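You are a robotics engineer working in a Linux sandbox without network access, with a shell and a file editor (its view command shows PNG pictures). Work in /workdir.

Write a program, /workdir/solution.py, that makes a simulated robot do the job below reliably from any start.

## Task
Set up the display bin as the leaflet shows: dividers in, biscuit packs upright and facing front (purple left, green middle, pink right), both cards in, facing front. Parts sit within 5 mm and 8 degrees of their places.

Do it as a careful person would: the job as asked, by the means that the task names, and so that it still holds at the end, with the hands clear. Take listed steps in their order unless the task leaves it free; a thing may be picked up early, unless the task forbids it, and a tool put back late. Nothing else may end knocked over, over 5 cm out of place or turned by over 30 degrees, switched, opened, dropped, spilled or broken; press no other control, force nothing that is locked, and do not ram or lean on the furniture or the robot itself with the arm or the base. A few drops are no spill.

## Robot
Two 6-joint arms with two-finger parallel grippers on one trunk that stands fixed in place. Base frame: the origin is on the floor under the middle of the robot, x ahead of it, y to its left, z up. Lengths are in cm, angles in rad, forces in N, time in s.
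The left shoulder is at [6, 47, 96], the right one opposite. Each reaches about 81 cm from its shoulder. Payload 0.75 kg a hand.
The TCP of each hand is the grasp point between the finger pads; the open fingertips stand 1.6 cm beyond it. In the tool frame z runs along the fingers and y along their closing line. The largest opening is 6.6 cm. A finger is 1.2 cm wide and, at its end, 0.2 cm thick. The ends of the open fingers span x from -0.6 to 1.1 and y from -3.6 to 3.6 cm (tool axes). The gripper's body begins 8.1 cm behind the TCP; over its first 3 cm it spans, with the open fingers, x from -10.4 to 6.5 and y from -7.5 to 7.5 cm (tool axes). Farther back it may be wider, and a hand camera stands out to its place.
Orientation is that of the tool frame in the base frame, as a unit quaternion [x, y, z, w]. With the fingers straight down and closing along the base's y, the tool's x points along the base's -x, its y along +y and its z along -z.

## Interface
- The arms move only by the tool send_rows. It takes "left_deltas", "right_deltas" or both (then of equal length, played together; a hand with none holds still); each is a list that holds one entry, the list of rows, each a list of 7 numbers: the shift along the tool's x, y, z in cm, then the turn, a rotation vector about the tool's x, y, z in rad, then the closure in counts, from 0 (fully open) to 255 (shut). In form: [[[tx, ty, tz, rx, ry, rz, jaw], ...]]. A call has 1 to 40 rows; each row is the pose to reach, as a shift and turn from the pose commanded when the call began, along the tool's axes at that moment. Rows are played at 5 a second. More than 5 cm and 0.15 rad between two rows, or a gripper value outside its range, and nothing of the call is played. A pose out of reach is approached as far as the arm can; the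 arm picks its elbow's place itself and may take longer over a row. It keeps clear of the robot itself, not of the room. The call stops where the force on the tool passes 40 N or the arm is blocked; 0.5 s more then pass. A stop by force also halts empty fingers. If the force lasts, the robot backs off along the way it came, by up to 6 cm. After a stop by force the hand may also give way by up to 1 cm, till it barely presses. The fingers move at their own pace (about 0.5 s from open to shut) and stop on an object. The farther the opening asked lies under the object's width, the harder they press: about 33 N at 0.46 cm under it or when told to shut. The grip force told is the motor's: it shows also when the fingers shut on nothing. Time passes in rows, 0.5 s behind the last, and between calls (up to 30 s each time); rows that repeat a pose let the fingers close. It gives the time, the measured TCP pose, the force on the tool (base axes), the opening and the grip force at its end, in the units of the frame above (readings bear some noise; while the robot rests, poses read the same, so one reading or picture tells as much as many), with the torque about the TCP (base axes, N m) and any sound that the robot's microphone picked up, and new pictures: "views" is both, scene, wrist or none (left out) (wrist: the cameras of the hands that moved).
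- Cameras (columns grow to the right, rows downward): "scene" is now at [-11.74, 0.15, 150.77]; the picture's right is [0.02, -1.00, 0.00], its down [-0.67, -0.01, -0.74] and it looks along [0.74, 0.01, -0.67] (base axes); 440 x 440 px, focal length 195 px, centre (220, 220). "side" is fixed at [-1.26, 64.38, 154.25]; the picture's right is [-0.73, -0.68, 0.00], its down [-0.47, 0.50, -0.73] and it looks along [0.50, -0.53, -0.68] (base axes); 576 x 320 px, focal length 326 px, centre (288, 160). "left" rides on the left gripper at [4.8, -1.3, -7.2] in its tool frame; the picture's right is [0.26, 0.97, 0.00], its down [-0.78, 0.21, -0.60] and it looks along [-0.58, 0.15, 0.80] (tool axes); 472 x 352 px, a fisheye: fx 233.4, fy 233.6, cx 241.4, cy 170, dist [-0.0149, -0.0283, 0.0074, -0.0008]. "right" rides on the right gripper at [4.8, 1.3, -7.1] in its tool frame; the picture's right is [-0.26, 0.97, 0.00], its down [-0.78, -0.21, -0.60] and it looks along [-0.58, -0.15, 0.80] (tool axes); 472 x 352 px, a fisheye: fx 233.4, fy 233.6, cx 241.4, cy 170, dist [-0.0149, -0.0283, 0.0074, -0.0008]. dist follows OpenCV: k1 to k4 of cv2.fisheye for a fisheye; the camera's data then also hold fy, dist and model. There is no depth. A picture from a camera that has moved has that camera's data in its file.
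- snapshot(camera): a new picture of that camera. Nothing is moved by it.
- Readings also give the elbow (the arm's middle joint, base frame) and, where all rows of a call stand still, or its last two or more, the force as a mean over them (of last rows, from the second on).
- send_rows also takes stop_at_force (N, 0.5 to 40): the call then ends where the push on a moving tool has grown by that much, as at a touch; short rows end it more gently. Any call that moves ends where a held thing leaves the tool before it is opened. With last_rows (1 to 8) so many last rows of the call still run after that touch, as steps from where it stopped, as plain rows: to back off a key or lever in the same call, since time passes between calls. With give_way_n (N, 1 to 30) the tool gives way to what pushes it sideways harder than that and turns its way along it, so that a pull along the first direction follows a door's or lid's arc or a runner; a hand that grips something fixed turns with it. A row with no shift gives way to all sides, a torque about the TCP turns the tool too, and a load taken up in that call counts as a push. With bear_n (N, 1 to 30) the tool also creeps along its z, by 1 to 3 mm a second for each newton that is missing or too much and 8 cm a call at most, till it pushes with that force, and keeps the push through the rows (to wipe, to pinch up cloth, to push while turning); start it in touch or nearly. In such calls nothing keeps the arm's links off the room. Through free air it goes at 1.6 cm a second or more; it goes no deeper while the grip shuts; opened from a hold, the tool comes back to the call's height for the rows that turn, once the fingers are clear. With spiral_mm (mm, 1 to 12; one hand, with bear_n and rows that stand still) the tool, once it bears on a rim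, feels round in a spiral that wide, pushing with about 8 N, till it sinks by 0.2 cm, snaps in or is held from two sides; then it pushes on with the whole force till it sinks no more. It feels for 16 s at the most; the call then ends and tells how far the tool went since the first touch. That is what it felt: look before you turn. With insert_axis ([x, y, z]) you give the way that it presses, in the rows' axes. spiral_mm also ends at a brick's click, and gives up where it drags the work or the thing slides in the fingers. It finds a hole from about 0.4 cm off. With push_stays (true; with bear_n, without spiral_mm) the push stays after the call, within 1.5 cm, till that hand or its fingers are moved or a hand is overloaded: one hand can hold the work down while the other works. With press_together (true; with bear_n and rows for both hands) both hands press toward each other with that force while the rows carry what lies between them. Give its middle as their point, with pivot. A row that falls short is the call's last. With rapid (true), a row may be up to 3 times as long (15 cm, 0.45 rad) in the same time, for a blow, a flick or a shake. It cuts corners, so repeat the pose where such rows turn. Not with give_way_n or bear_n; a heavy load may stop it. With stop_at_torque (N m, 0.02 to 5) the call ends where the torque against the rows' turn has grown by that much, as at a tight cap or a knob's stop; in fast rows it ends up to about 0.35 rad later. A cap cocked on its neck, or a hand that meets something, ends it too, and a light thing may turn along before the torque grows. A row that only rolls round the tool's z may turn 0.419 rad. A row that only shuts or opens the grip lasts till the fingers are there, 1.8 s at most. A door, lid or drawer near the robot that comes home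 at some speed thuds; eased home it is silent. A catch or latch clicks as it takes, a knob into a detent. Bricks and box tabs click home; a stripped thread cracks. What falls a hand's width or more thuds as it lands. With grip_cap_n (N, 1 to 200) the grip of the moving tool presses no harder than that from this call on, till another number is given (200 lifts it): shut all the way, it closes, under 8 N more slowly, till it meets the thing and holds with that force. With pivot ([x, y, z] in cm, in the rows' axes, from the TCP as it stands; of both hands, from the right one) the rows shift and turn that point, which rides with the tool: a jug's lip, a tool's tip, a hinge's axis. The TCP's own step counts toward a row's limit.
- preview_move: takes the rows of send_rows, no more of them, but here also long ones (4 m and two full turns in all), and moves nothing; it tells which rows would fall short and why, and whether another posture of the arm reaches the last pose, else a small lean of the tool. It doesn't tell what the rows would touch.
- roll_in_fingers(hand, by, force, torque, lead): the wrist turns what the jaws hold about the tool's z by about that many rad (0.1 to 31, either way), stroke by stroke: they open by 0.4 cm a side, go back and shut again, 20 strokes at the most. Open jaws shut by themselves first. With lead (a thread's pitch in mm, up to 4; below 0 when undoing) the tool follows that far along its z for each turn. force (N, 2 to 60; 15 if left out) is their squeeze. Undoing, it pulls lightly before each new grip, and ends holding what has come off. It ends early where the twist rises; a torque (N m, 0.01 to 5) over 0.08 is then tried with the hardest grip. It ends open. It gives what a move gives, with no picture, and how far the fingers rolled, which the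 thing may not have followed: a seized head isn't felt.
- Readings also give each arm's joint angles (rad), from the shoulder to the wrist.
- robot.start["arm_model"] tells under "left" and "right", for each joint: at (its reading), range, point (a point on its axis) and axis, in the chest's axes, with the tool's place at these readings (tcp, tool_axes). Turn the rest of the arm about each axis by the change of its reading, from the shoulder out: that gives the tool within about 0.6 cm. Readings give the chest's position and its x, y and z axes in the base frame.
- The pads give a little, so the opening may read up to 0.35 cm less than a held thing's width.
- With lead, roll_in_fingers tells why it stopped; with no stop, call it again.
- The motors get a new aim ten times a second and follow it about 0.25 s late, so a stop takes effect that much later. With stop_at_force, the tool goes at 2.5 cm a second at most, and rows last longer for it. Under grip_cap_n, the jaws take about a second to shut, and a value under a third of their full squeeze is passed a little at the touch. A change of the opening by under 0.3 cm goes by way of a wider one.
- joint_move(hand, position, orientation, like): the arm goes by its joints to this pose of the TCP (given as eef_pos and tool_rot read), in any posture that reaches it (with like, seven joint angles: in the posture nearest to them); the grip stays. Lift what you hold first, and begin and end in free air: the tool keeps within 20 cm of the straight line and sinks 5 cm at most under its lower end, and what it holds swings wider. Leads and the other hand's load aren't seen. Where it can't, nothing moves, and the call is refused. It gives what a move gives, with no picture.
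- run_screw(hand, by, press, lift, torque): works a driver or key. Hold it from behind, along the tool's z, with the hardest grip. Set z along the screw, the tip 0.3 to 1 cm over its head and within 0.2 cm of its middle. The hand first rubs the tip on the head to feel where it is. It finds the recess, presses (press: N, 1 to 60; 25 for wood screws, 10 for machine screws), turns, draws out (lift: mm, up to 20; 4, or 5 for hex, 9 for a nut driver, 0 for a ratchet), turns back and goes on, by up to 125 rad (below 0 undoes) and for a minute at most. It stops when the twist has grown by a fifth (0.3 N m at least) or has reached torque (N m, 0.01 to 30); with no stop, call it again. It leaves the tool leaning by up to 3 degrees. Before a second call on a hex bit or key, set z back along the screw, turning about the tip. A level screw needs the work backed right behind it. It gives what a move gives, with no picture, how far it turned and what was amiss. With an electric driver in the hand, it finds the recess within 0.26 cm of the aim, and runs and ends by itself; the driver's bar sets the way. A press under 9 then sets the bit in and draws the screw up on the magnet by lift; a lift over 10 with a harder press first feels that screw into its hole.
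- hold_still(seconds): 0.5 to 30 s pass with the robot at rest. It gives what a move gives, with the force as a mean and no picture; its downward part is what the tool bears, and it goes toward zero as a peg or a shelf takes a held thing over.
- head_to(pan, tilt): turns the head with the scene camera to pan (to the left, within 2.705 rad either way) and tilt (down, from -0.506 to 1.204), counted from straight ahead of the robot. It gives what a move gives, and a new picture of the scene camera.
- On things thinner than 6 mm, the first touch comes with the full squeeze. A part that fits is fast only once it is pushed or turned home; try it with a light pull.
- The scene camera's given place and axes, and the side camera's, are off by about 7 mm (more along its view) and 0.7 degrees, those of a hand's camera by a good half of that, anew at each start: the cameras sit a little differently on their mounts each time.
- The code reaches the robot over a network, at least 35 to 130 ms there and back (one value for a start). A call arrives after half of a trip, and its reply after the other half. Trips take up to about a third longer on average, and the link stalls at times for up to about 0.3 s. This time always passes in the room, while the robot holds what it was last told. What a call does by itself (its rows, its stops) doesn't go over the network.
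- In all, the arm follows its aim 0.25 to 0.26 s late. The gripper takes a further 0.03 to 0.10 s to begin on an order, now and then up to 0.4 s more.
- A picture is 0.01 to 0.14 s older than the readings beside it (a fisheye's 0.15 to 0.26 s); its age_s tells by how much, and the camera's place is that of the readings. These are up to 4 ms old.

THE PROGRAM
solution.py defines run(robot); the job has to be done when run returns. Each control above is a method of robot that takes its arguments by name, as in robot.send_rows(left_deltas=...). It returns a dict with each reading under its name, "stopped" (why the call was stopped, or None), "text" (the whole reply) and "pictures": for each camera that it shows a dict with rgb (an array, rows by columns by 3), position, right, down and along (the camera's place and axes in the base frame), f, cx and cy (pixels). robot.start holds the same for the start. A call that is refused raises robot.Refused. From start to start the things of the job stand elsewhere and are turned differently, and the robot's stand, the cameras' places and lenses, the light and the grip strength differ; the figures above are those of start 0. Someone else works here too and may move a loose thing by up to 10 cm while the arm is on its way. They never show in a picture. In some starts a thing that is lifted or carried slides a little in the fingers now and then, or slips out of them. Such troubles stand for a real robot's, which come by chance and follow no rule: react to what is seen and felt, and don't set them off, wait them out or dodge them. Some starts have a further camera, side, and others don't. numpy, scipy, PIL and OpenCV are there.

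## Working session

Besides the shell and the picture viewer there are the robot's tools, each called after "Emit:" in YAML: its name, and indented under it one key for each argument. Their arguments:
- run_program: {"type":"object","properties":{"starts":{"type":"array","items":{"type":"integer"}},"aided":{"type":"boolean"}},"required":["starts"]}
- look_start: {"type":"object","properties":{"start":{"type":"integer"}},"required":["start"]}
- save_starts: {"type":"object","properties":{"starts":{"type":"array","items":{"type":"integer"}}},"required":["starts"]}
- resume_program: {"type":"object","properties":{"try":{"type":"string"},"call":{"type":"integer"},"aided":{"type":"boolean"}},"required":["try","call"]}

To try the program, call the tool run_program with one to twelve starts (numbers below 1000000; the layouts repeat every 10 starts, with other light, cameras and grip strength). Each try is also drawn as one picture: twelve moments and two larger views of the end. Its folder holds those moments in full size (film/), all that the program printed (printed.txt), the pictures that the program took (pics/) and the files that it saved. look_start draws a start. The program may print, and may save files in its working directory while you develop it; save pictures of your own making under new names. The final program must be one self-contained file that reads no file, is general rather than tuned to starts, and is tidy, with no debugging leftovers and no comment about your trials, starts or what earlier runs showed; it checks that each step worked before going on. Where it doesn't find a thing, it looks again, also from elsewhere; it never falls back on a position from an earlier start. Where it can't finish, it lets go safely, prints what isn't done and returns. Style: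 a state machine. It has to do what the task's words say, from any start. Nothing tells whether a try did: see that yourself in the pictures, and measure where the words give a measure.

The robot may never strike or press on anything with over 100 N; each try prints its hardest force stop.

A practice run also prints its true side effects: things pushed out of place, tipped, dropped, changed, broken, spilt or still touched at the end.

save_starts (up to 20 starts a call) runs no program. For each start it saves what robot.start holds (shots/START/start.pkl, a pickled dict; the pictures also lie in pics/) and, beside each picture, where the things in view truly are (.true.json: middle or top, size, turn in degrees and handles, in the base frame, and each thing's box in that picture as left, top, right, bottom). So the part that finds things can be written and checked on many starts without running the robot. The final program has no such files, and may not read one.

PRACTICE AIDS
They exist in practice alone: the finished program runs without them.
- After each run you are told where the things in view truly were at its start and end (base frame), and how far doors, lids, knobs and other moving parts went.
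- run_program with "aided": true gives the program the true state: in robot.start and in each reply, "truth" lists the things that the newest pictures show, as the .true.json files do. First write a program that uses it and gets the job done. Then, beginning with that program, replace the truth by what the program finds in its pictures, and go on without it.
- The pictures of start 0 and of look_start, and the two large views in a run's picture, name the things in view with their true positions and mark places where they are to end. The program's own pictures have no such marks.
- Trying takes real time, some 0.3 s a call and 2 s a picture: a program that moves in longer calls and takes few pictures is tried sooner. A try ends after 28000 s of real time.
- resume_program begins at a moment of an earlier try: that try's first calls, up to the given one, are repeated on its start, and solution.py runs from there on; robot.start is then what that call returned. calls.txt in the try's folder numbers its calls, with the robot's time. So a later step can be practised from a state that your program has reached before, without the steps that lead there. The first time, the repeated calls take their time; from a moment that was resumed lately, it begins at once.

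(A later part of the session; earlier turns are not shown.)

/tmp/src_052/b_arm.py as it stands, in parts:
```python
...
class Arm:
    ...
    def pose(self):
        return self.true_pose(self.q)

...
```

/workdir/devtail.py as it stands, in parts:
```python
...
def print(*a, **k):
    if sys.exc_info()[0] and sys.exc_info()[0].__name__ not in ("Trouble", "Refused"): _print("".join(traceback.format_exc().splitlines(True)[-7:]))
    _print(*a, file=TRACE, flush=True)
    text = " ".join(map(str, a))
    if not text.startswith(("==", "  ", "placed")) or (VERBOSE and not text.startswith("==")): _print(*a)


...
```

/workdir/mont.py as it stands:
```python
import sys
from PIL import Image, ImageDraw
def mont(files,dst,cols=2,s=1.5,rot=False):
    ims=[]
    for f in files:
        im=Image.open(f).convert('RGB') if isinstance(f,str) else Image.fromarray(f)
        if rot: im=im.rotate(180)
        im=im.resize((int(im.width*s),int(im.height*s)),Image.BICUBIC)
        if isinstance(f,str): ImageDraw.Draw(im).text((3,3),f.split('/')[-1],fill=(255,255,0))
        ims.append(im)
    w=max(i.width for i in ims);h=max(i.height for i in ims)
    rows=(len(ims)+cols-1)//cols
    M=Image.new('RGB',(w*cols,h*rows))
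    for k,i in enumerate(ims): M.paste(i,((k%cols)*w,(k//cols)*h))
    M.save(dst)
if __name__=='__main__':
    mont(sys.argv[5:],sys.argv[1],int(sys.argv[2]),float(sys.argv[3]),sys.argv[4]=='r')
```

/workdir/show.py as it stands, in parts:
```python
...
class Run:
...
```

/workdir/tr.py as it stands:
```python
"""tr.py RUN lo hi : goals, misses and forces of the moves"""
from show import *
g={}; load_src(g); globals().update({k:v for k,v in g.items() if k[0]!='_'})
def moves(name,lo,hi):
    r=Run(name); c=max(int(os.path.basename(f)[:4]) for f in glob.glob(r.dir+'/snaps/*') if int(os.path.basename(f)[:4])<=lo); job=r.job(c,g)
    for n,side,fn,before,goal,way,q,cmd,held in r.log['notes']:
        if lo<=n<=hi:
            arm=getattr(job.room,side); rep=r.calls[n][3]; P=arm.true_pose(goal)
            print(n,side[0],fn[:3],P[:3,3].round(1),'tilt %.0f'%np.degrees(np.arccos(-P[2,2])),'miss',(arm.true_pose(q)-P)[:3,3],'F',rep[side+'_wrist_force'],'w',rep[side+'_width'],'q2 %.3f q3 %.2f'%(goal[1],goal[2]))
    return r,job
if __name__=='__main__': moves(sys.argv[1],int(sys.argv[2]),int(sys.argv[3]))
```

Emit:
run_program:
  starts: [77,78,79,80,81,82,83,84,85,86,87,88]

```text
start 77: the program ran to its end; ended at 1894 s after 1013 calls; force stops 0; side effects: none; picture: runs/052_start77/film.png
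truly, at the start (base frame, cm): bin divider middle [75.6, -31.4, 77.6], turned -121.0 degrees; bin divider middle [78.2, -33.0, 77.6], turned -121.0 degrees; price ticket middle [72.9, -29.8, 77.0], turned -121.0 degrees; header card middle [80.8, -34.6, 78.2], turned -121.0 degrees; blueberry biscuit pack middle [57.6, -46.6, 75.0], turned -60.0 degrees; blueberry biscuit pack middle [38.3, 21.2, 75.0], turned -90.0 degrees; blueberry biscuit pack middle [72.2, 33.8, 75.0], turned -78.0 degrees; blueberry biscuit pack middle [34.7, -31.8, 75.0], turned -119.0 degrees; blueberry biscuit pack middle [48.3, 21.2, 75.0], turned -106.0 degrees; matcha biscuit pack middle [56.9, -33.7, 75.0], turned 81.0 degrees; matcha biscuit pack middle [55.4, 33.2, 75.0], turned -56.0 degrees; matcha biscuit pack middle [39.4, -44.5, 75.0], turned -102.0 degrees; matcha biscuit pack middle [55.0, 45.0, 75.0], turned -91.0 degrees; matcha biscuit pack middle [68.2, 45.7, 75.0], turned -115.0 degrees; strawberry biscuit pack middle [34.9, 32.4, 75.0], turned -73.0 degrees; strawberry biscuit pack middle [32.0, -15.1, 75.0], turned -87.0 degrees
truly, at the end (base frame, cm): bin divider middle [51.5, 3.6, 77.5], turned 178.0 degrees; bin divider middle [51.1, -5.0, 77.5], turned 178.0 degrees; price ticket middle [41.6, -0.3, 77.1], turned -92.0 degrees; header card middle [61.7, -1.0, 82.7], turned -92.0 degrees; blueberry biscuit pack middle [58.2, 7.4, 77.3], turned -92.0 degrees; blueberry biscuit pack middle [51.8, 7.6, 77.2], turned -92.0 degrees; blueberry biscuit pack middle [45.5, 7.9, 77.2], turned -92.0 degrees; blueberry biscuit pack middle [48.7, 7.9, 77.2], turned -92.0 degrees; blueberry biscuit pack middle [55.0, 7.6, 77.3], turned -92.0 degrees; matcha biscuit pack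 middle [48.0, -0.5, 77.3], turned -92.0 degrees; matcha biscuit pack middle [57.6, -1.0, 77.3], turned -92.0 degrees; matcha biscuit pack middle [51.2, -0.7, 77.3], turned -92.0 degrees; matcha biscuit pack middle [54.4, -0.7, 77.3], turned -92.0 degrees; matcha biscuit pack middle [44.8, -0.6, 77.3], turned -92.0 degrees; strawberry biscuit pack middle [48.0, -9.0, 77.2], turned -92.0 degrees; strawberry biscuit pack middle [51.2, -9.2, 77.2], turned -92.0 degrees
left divider, shift_pack: a pack is not where it was
push from [71.16 34.44] -77 expect [71.26 33.64] -48
push from [ 58.59 -19.37] -66 expect [ 58.84 -19.69] -81
header card, insert: the right hand met something on its way down
calls 1013 pictures 179 robot time 1893.6 real 1891 cpu 228

start 78: the program ran to its end; ended at 1909 s after 1034 calls; force stops 0; side effects: none; picture: runs/052_start78/film.png
truly, at the start (base frame, cm): bin divider middle [73.3, -34.9, 77.6], turned -109.0 degrees; bin divider middle [76.1, -35.8, 77.6], turned -109.0 degrees; price ticket middle [70.3, -33.8, 77.0], turned -109.0 degrees; header card middle [79.0, -36.8, 78.2], turned -109.0 degrees; blueberry biscuit pack middle [57.7, -44.2, 75.0], turned -152.0 degrees; blueberry biscuit pack middle [35.5, 17.1, 75.0], turned -83.0 degrees; blueberry biscuit pack middle [62.3, 32.4, 75.0], turned -92.0 degrees; blueberry biscuit pack middle [33.6, -23.4, 75.0], turned -62.0 degrees; blueberry biscuit pack middle [46.0, 20.7, 75.0], turned -70.0 degrees; matcha biscuit pack middle [47.4, -33.0, 75.0], turned -59.0 degrees; matcha biscuit pack middle [54.3, 33.2, 75.0], turned -86.0 degrees; matcha biscuit pack middle [36.6, -40.5, 75.0], turned -59.0 degrees; matcha biscuit pack middle [54.7, 48.6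, 75.0], turned -113.0 degrees; matcha biscuit pack middle [76.8, 39.5, 75.0], turned -103.0 degrees; strawberry biscuit pack middle [40.9, 33.3, 75.0], turned -112.0 degrees; strawberry biscuit pack middle [45.3, -21.6, 75.0], turned -77.0 degrees
truly, at the end (base frame, cm): bin divider middle [50.7, 5.1, 77.5], turned -177.0 degrees; bin divider middle [51.1, -3.5, 77.5], turned -177.0 degrees; price ticket middle [41.0, 0.3, 77.1], turned -87.0 degrees; header card middle [61.2, 1.2, 82.7], turned -87.0 degrees; blueberry biscuit pack middle [53.9, 9.6, 77.2], turned -87.0 degrees; blueberry biscuit pack middle [44.3, 8.7, 77.2], turned -87.0 degrees; blueberry biscuit pack middle [50.7, 9.2, 77.2], turned -87.0 degrees; blueberry biscuit pack middle [57.1, 9.6, 77.2], turned -87.0 degrees; blueberry biscuit pack middle [47.5, 8.9, 77.2], turned -87.0 degrees; matcha biscuit pack middle [51.1, 0.8, 77.2], turned -87.0 degrees; matcha biscuit pack middle [54.3, 0.7, 77.2], turned -87.0 degrees; matcha biscuit pack middle [47.6, 0.6, 77.3], turned -87.0 degrees; matcha biscuit pack middle [57.2, 0.9, 77.3], turned -87.0 degrees; matcha biscuit pack middle [44.4, 0.4, 77.3], turned -87.0 degrees; strawberry biscuit pack middle [57.9, -7.4, 77.2], turned -87.0 degrees; strawberry biscuit pack middle [51.5, -7.8, 77.2], turned -87.0 degrees
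push from [77.29 39.3 ] -103 expect [77.32 37.11] -35
pink pack 5, hand_over: the left hand was stopped on its way
push from [64.36 21.51] -97 expect [64.02 21.63] -81
calls 1034 pictures 177 robot time 1909.0 real 1870 cpu 224

start 79: the program ran to its end; ended at 2013 s after 1080 calls; force stops 0; side effects: none; picture: runs/052_start79/film.png
truly, at the start (base frame, cm): bin divider middle [67.0, -41.1, 77.6], turned -75.0 degrees; bin divider middle [69.9, -40.3, 77.6], turned -75.0 degrees; price ticket middle [63.9, -41.9, 77.0], turned -75.0 degrees; header card middle [72.8, -39.6, 78.2], turned -75.0 degrees; blueberry biscuit pack middle [54.7, -52.7, 75.0], turned -84.0 degrees; blueberry biscuit pack middle [37.1, 17.1, 75.0], turned -47.0 degrees; blueberry biscuit pack middle [67.3, 27.5, 75.0], turned -48.0 degrees; blueberry biscuit pack middle [35.1, -27.5, 75.0], turned -75.0 degrees; blueberry biscuit pack middle [56.0, 16.0, 75.0], turned -94.0 degrees; matcha biscuit pack middle [54.6, -38.4, 75.0], turned -67.0 degrees; matcha biscuit pack middle [57.6, 26.9, 75.0], turned -87.0 degrees; matcha biscuit pack middle [32.3, -47.0, 75.0], turned -47.0 degrees; matcha biscuit pack middle [53.2, 38.6, 75.0], turned -108.0 degrees; matcha biscuit pack middle [66.4, 43.9, 75.0], turned -80.0 degrees; strawberry biscuit pack middle [34.6, 28.3, 75.0], turned -74.0 degrees; strawberry biscuit pack middle [35.5, -14.7, 75.0], turned -119.0 degrees
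truly, at the end (base frame, cm): bin divider middle [51.1, 0.2, 77.5], turned -177.0 degrees; bin divider middle [51.5, -8.3, 77.5], turned -177.0 degrees; price ticket middle [41.4, -4.5, 77.1], turned -88.0 degrees; header card middle [61.7, -3.7, 82.7], turned -88.0 degrees; blueberry biscuit pack middle [51.2, 4.4, 77.2], turned -88.0 degrees; blueberry biscuit pack middle [48.0, 4.2, 77.2], turned -88.0 degrees; blueberry biscuit pack middle [44.8, 4.1, 77.2], turned -88.0 degrees; blueberry biscuit pack middle [54.4, 4.5, 77.2], turned -88.0 degrees; blueberry biscuit pack middle [57.5, 4.7, 77.2], turned -88.0 degrees; matcha biscuit pack middle [48.3, -4.1, 77.2], turned -88.0 degrees; matcha biscuit pack middle [57.8, -3.9, 77.3], turned -88.0 degrees; matcha biscuit pack middle [51.5, -4.1, 77.2], turned -88.0 degrees; matcha biscuit pack middle [54.5, -4.1, 77.3], turned -88.0 degrees; matcha biscuit pack middle [44.8, -4.4, 77.3], turned -88.0 degrees; strawberry biscuit pack middle [55.1, -12.3, 77.2], turned -88.0 degrees; strawberry biscuit pack middle [45.5, -12.8, 77.2], turned -88.0 degrees
purple pack 5, take_pack: a pack is not where it was
purple pack 3, hand_over: the left hand was stopped on its way
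push from [76.94 24.51] -45 expect [77.16 24.16] -30
push from [66.87 43.54] -81 expect [66.84 43.14] -66
push from [65.65 14.81] -107 expect [64.26 14.94] -44
pink pack 1, take_pack: the right hand was stopped
calls 1080 pictures 184 robot time 2012.8 real 1973 cpu 253

start 80: the program ran to its end; ended at 1953 s after 1060 calls; force stops 0; side effects: none; picture: runs/052_start80/film.png
truly, at the start (base frame, cm): bin divider middle [72.4, -35.4, 77.6], turned -90.0 degrees; bin divider middle [75.4, -35.4, 77.6], turned -90.0 degrees; price ticket middle [69.2, -35.5, 77.0], turned -90.0 degrees; header card middle [78.4, -35.4, 78.2], turned -90.0 degrees; blueberry biscuit pack middle [59.7, -44.3, 75.0], turned -117.0 degrees; blueberry biscuit pack middle [41.5, 21.9, 75.0], turned -100.0 degrees; blueberry biscuit pack middle [63.7, 31.8, 75.0], turned -56.0 degrees; blueberry biscuit pack middle [33.4, -33.4, 75.0], turned -134.0 degrees; blueberry biscuit pack middle [54.2, 20.1, 75.0], turned -110.0 degrees; matcha biscuit pack middle [46.8, -32.9, 75.0], turned -99.0 degrees; matcha biscuit pack middle [52.2, 31.8, 75.0], turned -94.0 degrees; matcha biscuit pack middle [48.6, -47.6, 75.0], turned -101.0 degrees; matcha biscuit pack middle [52.5, 48.5, 75.0], turned -94.0 degrees; matcha biscuit pack middle [77.4, 39.0, 75.0], turned -92.0 degrees; strawberry biscuit pack middle [42.9, 32.2, 75.0], turned -93.0 degrees; strawberry biscuit pack middle [41.6, -19.9, 75.0], turned -70.0 degrees
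truly, at the end (base frame, cm): bin divider middle [50.2, 4.6, 77.5], turned -178.0 degrees; bin divider middle [50.5, -4.0, 77.5], turned -178.0 degrees; price ticket middle [40.7, -0.2, 77.1], turned -88.0 degrees; header card middle [60.7, 0.6, 82.7], turned -88.0 degrees; blueberry biscuit pack middle [56.7, 9.1, 77.2], turned -88.0 degrees; blueberry biscuit pack middle [43.9, 8.3, 77.2], turned -88.0 degrees; blueberry biscuit pack middle [50.3, 8.7, 77.2], turned -88.0 degrees; blueberry biscuit pack middle [53.5, 9.0, 77.2], turned -88.0 degrees; blueberry biscuit pack middle [47.1, 8.7, 77.2], turned -88.0 degrees; matcha biscuit pack middle [53.5, 0.4, 77.3], turned -88.0 degrees; matcha biscuit pack middle [56.7, 0.2, 77.3], turned -88.0 degrees; matcha biscuit pack middle [50.2, 0.4, 77.3], turned -88.0 degrees; matcha biscuit pack middle [47.1, -0.1, 77.3], turned -88.0 degrees; matcha biscuit pack middle [43.9, -0.1, 77.3], turned -88.0 degrees; strawberry biscuit pack middle [54.1, -8.2, 77.2], turned -88.0 degrees; strawberry biscuit pack middle [50.9, -8.2, 77.2], turned -88.0 degrees
green pack 5, take_pack: the left hand was stopped
push from [77.75 38.19] -93 expect [78.39 39.98] -167
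green pack 1, take_pack: the left hand was stopped
push from [64.86 19.53] -105 expect [64.58 18.78] -75
calls 1060 pictures 179 robot time 1953.1 real 1873 cpu 225

start 81: the program ran to its end; ended at 1832 s after 1012 calls; force stops 0; side effects: none; picture: runs/052_start81/film.png
truly, at the start (base frame, cm): bin divider middle [67.9, -32.4, 77.6], turned -123.0 degrees; bin divider middle [70.4, -34.1, 77.6], turned -123.0 degrees; price ticket middle [65.2, -30.7, 77.0], turned -123.0 degrees; header card middle [72.9, -35.7, 78.2], turned -123.0 degrees; blueberry biscuit pack middle [55.1, -47.0, 75.0], turned -82.0 degrees; blueberry biscuit pack middle [34.3, 18.8, 75.0], turned -81.0 degrees; blueberry biscuit pack middle [71.6, 33.0, 75.0], turned -87.0 degrees; blueberry biscuit pack middle [45.0, -34.0, 75.0], turned -91.0 degrees; blueberry biscuit pack middle [47.4, 20.5, 75.0], turned -112.0 degrees; matcha biscuit pack middle [52.6, -35.3, 75.0], turned -89.0 degrees; matcha biscuit pack middle [54.2, 33.6, 75.0], turned -107.0 degrees; matcha biscuit pack middle [36.6, -45.2, 75.0], turned -77.0 degrees; matcha biscuit pack middle [52.5, 45.2, 75.0], turned -88.0 degrees; matcha biscuit pack middle [62.2, 46.1, 75.0], turned -97.0 degrees; strawberry biscuit pack middle [37.1, 31.9, 75.0], turned -68.0 degrees; strawberry biscuit pack middle [33.7, -16.0, 75.0], turned -52.0 degrees
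truly, at the end (base frame, cm): bin divider middle [50.9, 3.7, 77.5], turned 178.0 degrees; bin divider middle [50.6, -4.9, 77.5], turned 178.0 degrees; price ticket middle [41.0, -0.2, 77.1], turned -92.0 degrees; header card middle [60.8, -0.9, 82.7], turned -92.0 degrees; blueberry biscuit pack middle [51.3, 7.7, 77.2], turned -92.0 degrees; blueberry biscuit pack middle [48.1, 7.8, 77.2], turned -92.0 degrees; blueberry biscuit pack middle [44.9, 8.2, 77.2], turned -92.0 degrees; blueberry biscuit pack middle [57.7, 7.7, 77.2], turned -92.0 degrees; blueberry biscuit pack middle [54.5, 7.9, 77.2], turned -92.0 degrees; matcha biscuit pack middle [47.4, -0.2, 77.3], turned -92.0 degrees; matcha biscuit pack middle [53.8, -0.9, 77.3], turned -92.0 degrees; matcha biscuit pack middle [44.2, -0.2, 77.3], turned -92.0 degrees; matcha biscuit pack middle [50.6, -0.7, 77.3], turned -92.0 degrees; matcha biscuit pack middle [57.0, -0.9, 77.3], turned -92.0 degrees; strawberry biscuit pack middle [53.8, -9.3, 77.2], turned -92.0 degrees; strawberry biscuit pack middle [47.4, -8.9, 77.2], turned -92.0 degrees
left divider, put_down: the right hand was stopped on its way
push from [71.7  33.06] -87 expect [71.35 34.58] -27
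pink pack 3, take_pack: the right hand was stopped
push from [64.65 19.6 ] -114 expect [64.25 18.09] -55
calls 1012 pictures 174 robot time 1832.3 real 1815 cpu 212

start 82: the program ran to its end; ended at 2097 s after 1108 calls; force stops 0; side effects: none; picture: runs/052_start82/film.png
truly, at the start (base frame, cm): bin divider middle [74.1, -34.7, 77.6], turned -62.0 degrees; bin divider middle [76.8, -33.3, 77.6], turned -62.0 degrees; price ticket middle [71.3, -36.2, 77.0], turned -62.0 degrees; header card middle [79.5, -31.9, 78.2], turned -62.0 degrees; blueberry biscuit pack middle [55.3, -44.6, 75.0], turned -111.0 degrees; blueberry biscuit pack middle [37.5, 21.7, 75.0], turned -108.0 degrees; blueberry biscuit pack middle [70.6, 33.8, 75.0], turned -66.0 degrees; blueberry biscuit pack middle [44.4, -31.9, 75.0], turned -126.0 degrees; blueberry biscuit pack middle [54.1, 21.6, 75.0], turned -116.0 degrees; matcha biscuit pack middle [54.1, -32.3, 75.0], turned -86.0 degrees; matcha biscuit pack middle [53.1, 32.3, 75.0], turned -8.0 degrees; matcha biscuit pack middle [45.4, -47.0, 75.0], turned -69.0 degrees; matcha biscuit pack middle [53.4, 48.6, 75.0], turned -85.0 degrees; matcha biscuit pack middle [62.5, 49.3, 75.0], turned -83.0 degrees; strawberry biscuit pack middle [43.9, 31.8, 75.0], turned -84.0 degrees; strawberry biscuit pack middle [45.7, -20.1, 75.0], turned -98.0 degrees
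truly, at the end (base frame, cm): bin divider middle [50.9, 4.6, 77.5], turned -178.0 degrees; bin divider middle [51.1, -4.0, 77.5], turned -178.0 degrees; price ticket middle [41.1, 0.0, 77.1], turned -88.0 degrees; header card middle [61.4, 0.6, 82.7], turned -88.0 degrees; blueberry biscuit pack middle [57.4, 9.0, 77.2], turned -88.0 degrees; blueberry biscuit pack middle [51.0, 8.8, 77.2], turned -88.0 degrees; blueberry biscuit pack middle [44.6, 8.4, 77.2], turned -88.0 degrees; blueberry biscuit pack middle [47.8, 8.5, 77.2], turned -88.0 degrees; blueberry biscuit pack middle [54.2, 9.0, 77.2], turned -88.0 degrees; matcha biscuit pack middle [44.5, 0.2, 77.3], turned -88.0 degrees; matcha biscuit pack middle [50.9, 0.0, 77.3], turned -88.0 degrees; matcha biscuit pack middle [47.7, 0.3, 77.3], turned -88.0 degrees; matcha biscuit pack middle [57.3, 0.5, 77.3], turned -88.0 degrees; matcha biscuit pack middle [54.1, 0.3, 77.3], turned -88.0 degrees; strawberry biscuit pack middle [54.7, -8.1, 77.2], turned -88.0 degrees; strawberry biscuit pack middle [48.3, -8.2, 77.2], turned -88.0 degrees
push from [71.07 33.08] -67 expect [71.15 32.68] -52
purple pack 1, put_down: the left hand was stopped
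pink pack 1, take_pack: the left hand was stopped
calls 1108 pictures 187 robot time 2097.0 real 2002 cpu 237

start 83: the program ran to its end; ended at 1741 s after 963 calls; force stops 0; side effects: none; picture: runs/052_start83/film.png
truly, at the start (base frame, cm): bin divider middle [65.7, -35.1, 77.6], turned -104.0 degrees; bin divider middle [68.6, -35.8, 77.6], turned -104.0 degrees; price ticket middle [62.6, -34.3, 77.0], turned -104.0 degrees; header card middle [71.6, -36.5, 78.2], turned -104.0 degrees; blueberry biscuit pack middle [54.8, -45.7, 75.0], turned -89.0 degrees; blueberry biscuit pack middle [31.1, 15.7, 75.0], turned -81.0 degrees; blueberry biscuit pack middle [74.1, 31.6, 75.0], turned -93.0 degrees; blueberry biscuit pack middle [38.5, -31.9, 75.0], turned -97.0 degrees; blueberry biscuit pack middle [55.4, 20.8, 75.0], turned -108.0 degrees; matcha biscuit pack middle [52.4, -32.7, 75.0], turned -69.0 degrees; matcha biscuit pack middle [55.2, 31.2, 75.0], turned -78.0 degrees; matcha biscuit pack middle [45.1, -44.3, 75.0], turned -86.0 degrees; matcha biscuit pack middle [53.2, 46.3, 75.0], turned -94.0 degrees; matcha biscuit pack middle [61.8, 42.2, 75.0], turned -93.0 degrees; strawberry biscuit pack middle [42.4, 25.3, 75.0], turned -2.0 degrees; strawberry biscuit pack middle [41.2, -21.2, 75.0], turned -117.0 degrees
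truly, at the end (base frame, cm): bin divider middle [50.7, 4.9, 77.5], turned -177.0 degrees; bin divider middle [51.1, -3.6, 77.5], turned -177.0 degrees; price ticket middle [41.2, 0.2, 77.1], turned -87.0 degrees; header card middle [61.3, 1.0, 82.7], turned -87.0 degrees; blueberry biscuit pack middle [57.1, 9.4, 77.2], turned -87.0 degrees; blueberry biscuit pack middle [47.5, 8.8, 77.2], turned -87.0 degrees; blueberry biscuit pack middle [44.4, 8.5, 77.2], turned -87.0 degrees; blueberry biscuit pack middle [53.9, 9.3, 77.2], turned -87.0 degrees; blueberry biscuit pack middle [50.7, 8.9, 77.2], turned -87.0 degrees; matcha biscuit pack middle [47.9, 0.7, 77.2], turned -87.0 degrees; matcha biscuit pack middle [54.1, 0.6, 77.3], turned -87.0 degrees; matcha biscuit pack middle [44.4, 0.4, 77.3], turned -87.0 degrees; matcha biscuit pack middle [50.9, 0.7, 77.3], turned -87.0 degrees; matcha biscuit pack middle [57.3, 0.6, 77.3], turned -87.0 degrees; strawberry biscuit pack middle [58.0, -7.9, 77.2], turned -87.0 degrees; strawberry biscuit pack middle [51.6, -7.8, 77.2], turned -87.0 degrees
push from [73.65 31.05] -94 expect [73.81 29.5 ] -34
push from [ 61.76 -20.3 ] -75 expect [ 62.01 -22.08] -129
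calls 963 pictures 166 robot time 1741.3 real 1734 cpu 204

start 84: the program ran to its end; ended at 1870 s after 1014 calls; force stops 0; side effects: none; picture: runs/052_start84/film.png
truly, at the start (base frame, cm): bin divider middle [66.1, -37.5, 77.6], turned -84.0 degrees; bin divider middle [69.1, -37.2, 77.6], turned -84.0 degrees; price ticket middle [63.0, -37.8, 77.0], turned -84.0 degrees; header card middle [72.1, -36.8, 78.2], turned -84.0 degrees; blueberry biscuit pack middle [52.4, -44.6, 75.0], turned -85.0 degrees; blueberry biscuit pack middle [39.2, 21.8, 75.0], turned -110.0 degrees; blueberry biscuit pack middle [67.2, 32.6, 75.0], turned -95.0 degrees; blueberry biscuit pack middle [33.9, -30.1, 75.0], turned -103.0 degrees; blueberry biscuit pack middle [51.6, 20.8, 75.0], turned -107.0 degrees; matcha biscuit pack middle [48.1, -32.5, 75.0], turned -99.0 degrees; matcha biscuit pack middle [55.2, 34.0, 75.0], turned -81.0 degrees; matcha biscuit pack middle [40.7, -42.3, 75.0], turned -84.0 degrees; matcha biscuit pack middle [54.3, 44.1, 75.0], turned -76.0 degrees; matcha biscuit pack middle [77.6, 35.0, 75.0], turned -115.0 degrees; strawberry biscuit pack middle [46.7, 33.0, 75.0], turned -81.0 degrees; strawberry biscuit pack middle [33.4, -13.3, 75.0], turned -99.0 degrees
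truly, at the end (base frame, cm): bin divider middle [50.5, 5.2, 77.5], turned -178.0 degrees; bin divider middle [50.8, -3.4, 77.5], turned -178.0 degrees; price ticket middle [40.8, 0.6, 77.1], turned -88.0 degrees; header card middle [61.0, 1.2, 82.7], turned -88.0 degrees; blueberry biscuit pack middle [53.8, 9.6, 77.2], turned -88.0 degrees; blueberry biscuit pack middle [47.4, 9.4, 77.2], turned -88.0 degrees; blueberry biscuit pack middle [44.2, 9.3, 77.2], turned -88.0 degrees; blueberry biscuit pack middle [57.0, 9.7, 77.2], turned -88.0 degrees; blueberry biscuit pack middle [50.6, 9.5, 77.2], turned -88.0 degrees; matcha biscuit pack middle [47.4, 0.8, 77.3], turned -88.0 degrees; matcha biscuit pack middle [54.1, 1.0, 77.2], turned -88.0 degrees; matcha biscuit pack middle [50.9, 0.6, 77.2], turned -88.0 degrees; matcha biscuit pack middle [57.0, 1.0, 77.3], turned -88.0 degrees; matcha biscuit pack middle [44.3, 0.6, 77.3], turned -88.0 degrees; strawberry biscuit pack middle [54.4, -7.6, 77.2], turned -88.0 degrees; strawberry biscuit pack middle [48.0, -7.7, 77.2], turned -88.0 degrees
left divider, shift_pack: the right hand was stopped
push from [67.02 32.6 ] -94 expect [66.89 31.81] -65
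push from [77.44 35.01] -115 expect [78.33 36.29] -175
pink pack 4, take_pack: the left fingers shut to 0.00 cm, not to 5.80
pink pack 4, take_pack: a pack is not where it was
calls 1014 pictures 177 robot time 1869.8 real 1871 cpu 214

start 85: the program ran to its end; ended at 1911 s after 1017 calls; force stops 0; side effects: none; picture: runs/052_start85/film.png
truly, at the start (base frame, cm): bin divider middle [65.7, -36.3, 77.6], turned -98.0 degrees; bin divider middle [68.7, -36.7, 77.6], turned -98.0 degrees; price ticket middle [62.6, -35.9, 77.0], turned -98.0 degrees; header card middle [71.7, -37.1, 78.2], turned -98.0 degrees; blueberry biscuit pack middle [66.0, -53.1, 75.0], turned 118.0 degrees; blueberry biscuit pack middle [35.5, 9.8, 75.0], turned -62.0 degrees; blueberry biscuit pack middle [63.5, 28.0, 75.0], turned -92.0 degrees; blueberry biscuit pack middle [32.7, -31.2, 75.0], turned -129.0 degrees; blueberry biscuit pack middle [45.7, 15.6, 75.0], turned -75.0 degrees; matcha biscuit pack middle [51.7, -36.8, 75.0], turned -76.0 degrees; matcha biscuit pack middle [55.5, 21.0, 75.0], turned -94.0 degrees; matcha biscuit pack middle [53.3, -53.9, 75.0], turned -56.0 degrees; matcha biscuit pack middle [52.4, 34.7, 75.0], turned -81.0 degrees; matcha biscuit pack middle [64.6, 41.6, 75.0], turned -96.0 degrees; strawberry biscuit pack middle [43.3, 28.7, 75.0], turned -92.0 degrees; strawberry biscuit pack middle [45.6, -25.3, 75.0], turned -90.0 degrees
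truly, at the end (base frame, cm): bin divider middle [50.5, 0.4, 77.5], turned -178.0 degrees; bin divider middle [50.8, -8.0, 77.5], turned -178.0 degrees; price ticket middle [41.0, -4.0, 77.1], turned -88.0 degrees; header card middle [61.1, -3.4, 82.7], turned -88.0 degrees; blueberry biscuit pack middle [47.4, 4.5, 77.2], turned -88.0 degrees; blueberry biscuit pack middle [50.6, 4.8, 77.2], turned -88.0 degrees; blueberry biscuit pack middle [57.0, 4.9, 77.2], turned -88.0 degrees; blueberry biscuit pack middle [44.2, 4.6, 77.2], turned -88.0 degrees; blueberry biscuit pack middle [53.8, 5.0, 77.2], turned -88.0 degrees; matcha biscuit pack middle [44.2, -3.9, 77.3], turned -88.0 degrees; matcha biscuit pack middle [57.0, -3.7, 77.3], turned -88.0 degrees; matcha biscuit pack middle [47.4, -3.8, 77.3], turned -88.0 degrees; matcha biscuit pack middle [50.6, -3.7, 77.3], turned -88.0 degrees; matcha biscuit pack middle [53.8, -3.6, 77.3], turned -88.0 degrees; strawberry biscuit pack middle [57.6, -12.1, 77.2], turned -88.0 degrees; strawberry biscuit pack middle [51.2, -12.4, 77.2], turned -88.0 degrees
push from [66.06 15.35] -105 expect [64.67 15.45] -43
header card, insert: the right hand met something on its way down
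calls 1017 pictures 175 robot time 1911.3 real 1878 cpu 223

start 86: the program ran to its end; ended at 1897 s after 988 calls; force stops 0; side effects: none; picture: runs/052_start86/film.png
truly, at the start (base frame, cm): bin divider middle [71.3, -37.5, 77.6], turned -59.0 degrees; bin divider middle [73.9, -36.0, 77.6], turned -59.0 degrees; price ticket middle [68.6, -39.1, 77.0], turned -59.0 degrees; header card middle [76.5, -34.4, 78.2], turned -59.0 degrees; blueberry biscuit pack middle [54.0, -44.3, 75.0], turned -78.0 degrees; blueberry biscuit pack middle [45.0, 21.5, 75.0], turned -110.0 degrees; blueberry biscuit pack middle [62.3, 31.1, 75.0], turned -98.0 degrees; blueberry biscuit pack middle [39.5, -31.9, 75.0], turned -131.0 degrees; blueberry biscuit pack middle [54.8, 20.1, 75.0], turned -90.0 degrees; matcha biscuit pack middle [52.6, -33.9, 75.0], turned -87.0 degrees; matcha biscuit pack middle [52.8, 32.7, 75.0], turned -99.0 degrees; matcha biscuit pack middle [39.2, -44.3, 75.0], turned -51.0 degrees; matcha biscuit pack middle [57.0, 44.7, 75.0], turned -91.0 degrees; matcha biscuit pack middle [73.8, 34.4, 75.0], turned -97.0 degrees; strawberry biscuit pack middle [43.9, 32.3, 75.0], turned -107.0 degrees; strawberry biscuit pack middle [45.6, -19.8, 75.0], turned -75.0 degrees
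truly, at the end (base frame, cm): bin divider middle [50.9, 3.8, 77.5], turned 178.0 degrees; bin divider middle [50.6, -4.8, 77.5], turned 177.0 degrees; price ticket middle [41.1, 0.1, 77.1], turned -92.0 degrees; header card middle [61.1, -0.8, 82.7], turned -92.0 degrees; blueberry biscuit pack middle [57.8, 8.0, 77.2], turned -92.0 degrees; blueberry biscuit pack middle [48.2, 8.0, 77.2], turned -92.0 degrees; blueberry biscuit pack middle [45.0, 8.3, 77.2], turned -92.0 degrees; blueberry biscuit pack middle [54.6, 7.9, 77.2], turned -92.0 degrees; blueberry biscuit pack middle [51.4, 7.9, 77.2], turned -92.0 degrees; matcha biscuit pack middle [47.5, 0.0, 77.3], turned -92.0 degrees; matcha biscuit pack middle [53.8, -0.8, 77.3], turned -92.0 degrees; matcha biscuit pack middle [50.7, -0.6, 77.3], turned -92.0 degrees; matcha biscuit pack middle [57.1, -0.5, 77.3], turned -92.0 degrees; matcha biscuit pack middle [44.3, -0.2, 77.3], turned -92.0 degrees; strawberry biscuit pack middle [53.8, -9.2, 77.2], turned -92.0 degrees; strawberry biscuit pack middle [50.6, -8.9, 77.2], turned -92.0 degrees
push from [73.73 34.81] -97 expect [74.5  36.54] -171
push from [65.32 21.39] -96 expect [65.17 20.59] -66
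calls 988 pictures 171 robot time 1897.0 real 1825 cpu 209

start 87: the program ran to its end; ended at 2023 s after 1096 calls; force stops 0; side effects: none; picture: runs/052_start87/film.png
truly, at the start (base frame, cm): bin divider middle [75.6, -31.4, 77.6], turned -121.0 degrees; bin divider middle [78.2, -33.0, 77.6], turned -121.0 degrees; price ticket middle [72.9, -29.8, 77.0], turned -121.0 degrees; header card middle [80.8, -34.6, 78.2], turned -121.0 degrees; blueberry biscuit pack middle [57.6, -46.6, 75.0], turned -60.0 degrees; blueberry biscuit pack middle [38.3, 21.2, 75.0], turned -90.0 degrees; blueberry biscuit pack middle [72.2, 33.8, 75.0], turned -78.0 degrees; blueberry biscuit pack middle [34.7, -31.8, 75.0], turned -119.0 degrees; blueberry biscuit pack middle [48.3, 21.2, 75.0], turned -106.0 degrees; matcha biscuit pack middle [56.9, -33.7, 75.0], turned 81.0 degrees; matcha biscuit pack middle [55.4, 33.2, 75.0], turned -56.0 degrees; matcha biscuit pack middle [39.4, -44.5, 75.0], turned -102.0 degrees; matcha biscuit pack middle [55.0, 45.0, 75.0], turned -91.0 degrees; matcha biscuit pack middle [68.2, 45.7, 75.0], turned -115.0 degrees; strawberry biscuit pack middle [34.9, 32.4, 75.0], turned -73.0 degrees; strawberry biscuit pack middle [32.0, -15.1, 75.0], turned -87.0 degrees
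truly, at the end (base frame, cm): bin divider middle [51.3, 4.1, 77.5], turned 178.0 degrees; bin divider middle [51.0, -4.5, 77.5], turned 178.0 degrees; price ticket middle [41.5, 0.0, 77.1], turned -92.0 degrees; header card middle [61.6, -0.5, 82.7], turned -92.0 degrees; blueberry biscuit pack middle [58.1, 8.2, 77.2], turned -92.0 degrees; blueberry biscuit pack middle [48.3, 8.2, 77.3], turned -92.0 degrees; blueberry biscuit pack middle [45.2, 8.4, 77.3], turned -92.0 degrees; blueberry biscuit pack middle [54.9, 8.5, 77.2], turned -92.0 degrees; blueberry biscuit pack middle [51.5, 8.2, 77.3], turned -92.0 degrees; matcha biscuit pack middle [47.9, -0.1, 77.3], turned -92.0 degrees; matcha biscuit pack middle [54.3, -0.4, 77.3], turned -92.0 degrees; matcha biscuit pack middle [51.1, -0.3, 77.3], turned -92.0 degrees; matcha biscuit pack middle [57.5, -0.6, 77.3], turned -92.0 degrees; matcha biscuit pack middle [44.7, 0.0, 77.3], turned -92.0 degrees; strawberry biscuit pack middle [47.9, -8.7, 77.2], turned -92.0 degrees; strawberry biscuit pack middle [51.1, -8.7, 77.2], turned -92.0 degrees
right divider, pull_rack: the right hand met something on its way down
right divider, pull_rack: the right hand met something on its way down
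right divider, pull_rack: the right hand met something on its way down
push from [71.09 34.39] -77 expect [71.2  33.59] -47
push from [ 58.57 -19.37] -66 expect [ 58.13 -18.87] -71
calls 1096 pictures 183 robot time 2022.9 real 1978 cpu 233

start 88: the program ran to its end; ended at 2612 s after 1399 calls; force stops 0; side effects: none; picture: runs/052_start88/film.png
truly, at the start (base frame, cm): bin divider middle [73.3, -34.9, 77.6], turned -109.0 degrees; bin divider middle [76.1, -35.8, 77.6], turned -109.0 degrees; price ticket middle [70.3, -33.8, 77.0], turned -109.0 degrees; header card middle [79.0, -36.8, 78.2], turned -109.0 degrees; blueberry biscuit pack middle [57.7, -44.2, 75.0], turned -152.0 degrees; blueberry biscuit pack middle [35.5, 17.1, 75.0], turned -83.0 degrees; blueberry biscuit pack middle [62.3, 32.4, 75.0], turned -92.0 degrees; blueberry biscuit pack middle [33.6, -23.4, 75.0], turned -62.0 degrees; blueberry biscuit pack middle [46.0, 20.7, 75.0], turned -70.0 degrees; matcha biscuit pack middle [47.4, -33.0, 75.0], turned -59.0 degrees; matcha biscuit pack middle [54.3, 33.2, 75.0], turned -86.0 degrees; matcha biscuit pack middle [36.6, -40.5, 75.0], turned -59.0 degrees; matcha biscuit pack middle [54.7, 48.6, 75.0], turned -113.0 degrees; matcha biscuit pack middle [76.8, 39.5, 75.0], turned -103.0 degrees; strawberry biscuit pack middle [40.9, 33.3, 75.0], turned -112.0 degrees; strawberry biscuit pack middle [45.3, -21.6, 75.0], turned -77.0 degrees
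truly, at the end (base frame, cm): bin divider middle [50.9, 4.8, 77.5], turned -178.0 degrees; bin divider middle [51.2, -3.7, 77.5], turned -178.0 degrees; price ticket middle [41.2, 0.0, 77.1], turned -88.0 degrees; header card middle [61.4, 0.9, 82.7], turned -88.0 degrees; blueberry biscuit pack middle [57.3, 9.4, 77.2], turned -88.0 degrees; blueberry biscuit pack middle [44.6, 8.6, 77.2], turned -88.0 degrees; blueberry biscuit pack middle [47.8, 8.7, 77.2], turned -88.0 degrees; blueberry biscuit pack middle [54.1, 9.2, 77.2], turned -88.0 degrees; blueberry biscuit pack middle [50.9, 8.9, 77.2], turned -88.0 degrees; matcha biscuit pack middle [54.2, 0.5, 77.3], turned -88.0 degrees; matcha biscuit pack middle [47.7, 0.3, 77.3], turned -88.0 degrees; matcha biscuit pack middle [50.9, 0.5, 77.3], turned -88.0 degrees; matcha biscuit pack middle [57.3, 0.5, 77.3], turned -88.0 degrees; matcha biscuit pack middle [44.5, 0.2, 77.3], turned -88.0 degrees; strawberry biscuit pack middle [18.4, 0.9, 75.0], turned 160.0 degrees; strawberry biscuit pack middle [51.6, -7.9, 77.2], turned -88.0 degrees
purple pack 5, take_pack: the right hand was stopped
purple pack 1, take_pack: the left fingers shut to 0.00 cm, not to 5.80
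purple pack 1, take_pack: a pack is not where it was
green pack 4, take_pack: the left hand was stopped
push from [77.29 39.21] -103 expect [77.32 37.02] -35
pink pack 4, hand_over: the left hand has lost its hold, the fingers stand at 4.29 cm
push from [64.33 21.45] -97 expect [63.99 21.57] -82
push from [20.65 -0.69] -145 expect [21.1  -1.25] -176
pink pack 1, shift_pack: a pack is not where it was
pink pack 1: no such part is to be seen
pink pack 1: no such part is to be seen
pink pack 1: no such part is to be seen
pink pack 1: no such part is to be seen
calls 1399 pictures 286 robot time 2611.6 real 2399 cpu 375
```

```bash
cd /workdir; for d in runs/052_*; do echo $d $(grep -c '^placed' $d/trace.txt) $(grep -c give_up $d/trace.txt); done | tr '\n' ';'; echo; grep -h "\[call" runs/052_*/trace.txt | sed 's/\[call [0-9]*\]//' | cut -c1-150 | sort | uniq -c | sort -rn | head; grep -v choose runs/052_start88/trace.txt | awk '/placed pink pack 5/,/give_up/' | grep -v "^  off\|^  grasp" | awk '{printf "%s | ", $0}' | sed 's/ t=[0-9]*//g' | cut -c1-2500
```

```text
runs/052_start77 19 0;runs/052_start78 19 0;runs/052_start79 19 0;runs/052_start80 19 0;runs/052_start81 19 0;runs/052_start82 19 0;runs/052_start83 19 0;runs/052_start84 19 0;runs/052_start85 19 0;runs/052_start86 19 0;runs/052_start87 19 0;runs/052_start88 18 1;
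      3    stopped in row 5 (right hand): the held thing left the tool; the commanded pose is now the measured one []
      2    stopped in row 5 (left hand): the held thing left the tool; the commanded pose is now the measured one []
      2    stopped in row 4 (left hand): the held thing left the tool; the commanded pose is now the measured one []
      2    stopped in row 3 (left hand): the held thing left the tool; the commanded pose is now the measured one []
      1    stopped in row 4 (right hand): the held thing left the tool; the commanded pose is now the measured one []
      1    stopped in row 10 (left hand): the held thing left the tool; the commanded pose is now the measured one []
      1    stopped in row 1 (right hand): the held thing left the tool; the commanded pose is now the measured one []
placed pink pack 5 0.97/33 [ 0.9 -0.7 -0.8  0.1  0.3  0.1] | == 768 take_pack | == 776 hand_over | pink pack 4, hand_over: the left hand has lost its hold, the fingers stand at 4.29 cm | == 779 recover | == 782 search | == 789 take_pack | == 789 shift_pack | == 789 push_part | push from [64.33 21.45] -97 expect [63.99 21.57] -82 | == 797 take_pack | == 804 hand_over | == 814 insert | placed pink pack 4 0.90/33 [-0.3 -0.7 -0.   0.3  0.8 -0. ] | == 832 take_pack | == 839 hand_over | == 850 insert | placed pink pack 3 0.95/33 [-0.4 -0.7 -0.8  0.1  0.1  0.2] | == 868 take_pack | == 875 hand_over | == 885 insert | placed pink pack 2 0.91/33 [ 0.3 -0.3 -0.3  0.4 -0.7 -0.1] | == 905 take_pack | == 905 shift_pack | == 905 push_part | push from [20.65 -0.69] -145 expect [21.1  -1.25] -176 | == 913 take_pack | == 913 shift_pack | pink pack 1, shift_pack: a pack is not where it was | == 919 recover | == 921 search | == 992 take_pack | == 992 search_again | pink pack 1: no such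 part is to be seen | == 992 search | == 1061 take_pack | == 1061 search_again | pink pack 1: no such part is to be seen | == 1061 search | == 1130 take_pack | == 1130 search_again | pink pack 1: no such part is to be seen | == 1130 search | == 1199 take_pack | == 1199 search_again | pink pack 1: no such part is to be seen | == 1199 give_up | 
```

```bash
cd /workdir; python tr.py 052_start88 774 782 | cut -c1-200; python tr.py 052_start88 905 922 | cut -c1-200; python - <<'E'
from tr import *
r=Run('052_start88')
for c in (789,905,913,919):
    job=r.job(c,g); print(c,[(p.kind,p.pose[:3,3].round(2),round(g['heading'](p.pose)),p.pose[2,:3].round(2)) for p in job.room.packs if p.pose[0,3]<25], job.room.bin.pose[:2,3])
E
grep -n snapshot runs/052_start88/calls.txt | awk -F: '$1>775 && $1<935' | cut -c1-60; python show.py 052_start88 a 3 1 784 912 916 918 2>&1 | tail -3
```

```text
774 l fol [42.2 34.9 76.2] tilt 20 miss [-0.12  0.06 -0.11] F [-1.2, -0.5, 1.4] w 6.59 q2 0.539 q3 1.94
775 l gri [42.2 34.9 76.2] tilt 20 miss [-0.14 -0.02 -0.2 ] F [-0.4, 0.4, 3.1] w 5.74 q2 0.539 q3 1.94
776 l fol [42.2 34.9 82.2] tilt 20 miss [-0.03 -0.05 -0.03] F [0.4, -0.1, -3.1] w 5.74 q2 0.393 q3 1.93
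777 l fol [26.7  2.  90.3] tilt 62 miss [-0.22  0.01 -0.05] F [1.3, 1.1, 0.8] w 5.77 q2 0.404 q3 1.97
782 l gri [26.7  2.  90.3] tilt 62 miss [-0.19  0.11 -0.19] F [0.1, 1.2, 1.8] w 2.07 q2 0.404 q3 1.97
905 l fol [ 37.1  43.6 101.6] tilt 9 miss [-0.05 -0.01 -0.09] F [3.8, -0.6, 0.5] w 2.63 q2 -0.250 q3 2.00
907 r fol [21.   4.4 81.4] tilt 24 miss [-0.02 -0.01  0.04] F [-2.7, -4.1, 0.7] w 0.0 q2 0.743 q3 1.31
908 r fol [21.   4.4 78.4] tilt 24 miss [-0.01 -0.01  0.12] F [0.2, 0.6, 1.5] w 0.0 q2 0.797 q3 1.32
909 r fol [21.   4.4 76.4] tilt 24 miss [ 0.03 -0.08  0.1 ] F [-1.1, -0.2, 2.1] w 0.0 q2 0.837 q3 1.32
910 r fol [22.4  3.6 81.4] tilt 12 miss [ 0.01 -0.08 -0.04] F [0.1, 0.4, -1.9] w 0.0 q2 0.739 q3 1.27
911 r fol [26.2 -0.9 86.6] tilt 22 miss [ 0.01 -0.11  0.02] F [-3.4, -5.4, 0.1] w 6.55 q2 0.771 q3 1.07
914 r fol [22.7 -1.2 82.2] tilt 20 miss [-0.03 -0.13  0.09] F [3.8, 5.6, -1.3] w 6.55 q2 0.740 q3 1.27
917 r fol [25.9 -1.8 86.7] tilt 20 miss [ 0.12 -0.22 -0.01] F [-0.6, 0.5, -2.4] w 6.55 q2 0.667 q3 1.25
789 [('pink', array([20.65, -0.7 , 75.15]), -145, array([0., 0., 1.]))] [42.99 -0.04]
905 [('pink', array([20.65, -0.69, 75.15]), -145, array([0., 0., 1.]))] [42.97 -0.01]
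913 [('pink', array([21.1 , -1.25, 75.15]), -176, array([0., 0., 1.]))] [42.97 -0.01]
919 [] [42.97 -0.01]
779:779 1408.4 s snapshot
785:785 1415.1 s snapshot
789:789 1428.8 s snapshot
797:797 1448.3 s snapshot
800:800 1453.8 s snapshot
807:807 1468.0 s snapshot
814:814 1479.1 s snapshot
823:823 1491.7 s snapshot
826:826 1498.8 s snapshot
831:831 1506.2 s snapshot
835:835 1515.8 s snapshot
843:843 1535.4 s snapshot
850:850 1547.3 s snapshot
859:859 1558.4 s snapshot
862:862 1565.5 s snapshot
867:867 1572.9 s snapshot
871:871 1586.5 s snapshot
878:878 1600.2 s snapshot
885:885 1611.5 s snapshot
896:896 1624.1 s snapshot
899:899 1631.7 s snapshot
904:904 1640.1 s snapshot
913:913 1670.1 s snapshot
916:916 1673.8 s snapshot
919:919 1677.3 s snapshot
925:925 1688.0 s snapshot
929:929 1701.7 s snapshot
932:932 1709.4 s snapshot
[916]
```

```bash
cd /workdir; python show.py 052_start88 a 3 1 779 785 789 913 916 919 2>&1 | tail -3
```

```text
[779, 785, 789, 913, 916, 919]
```

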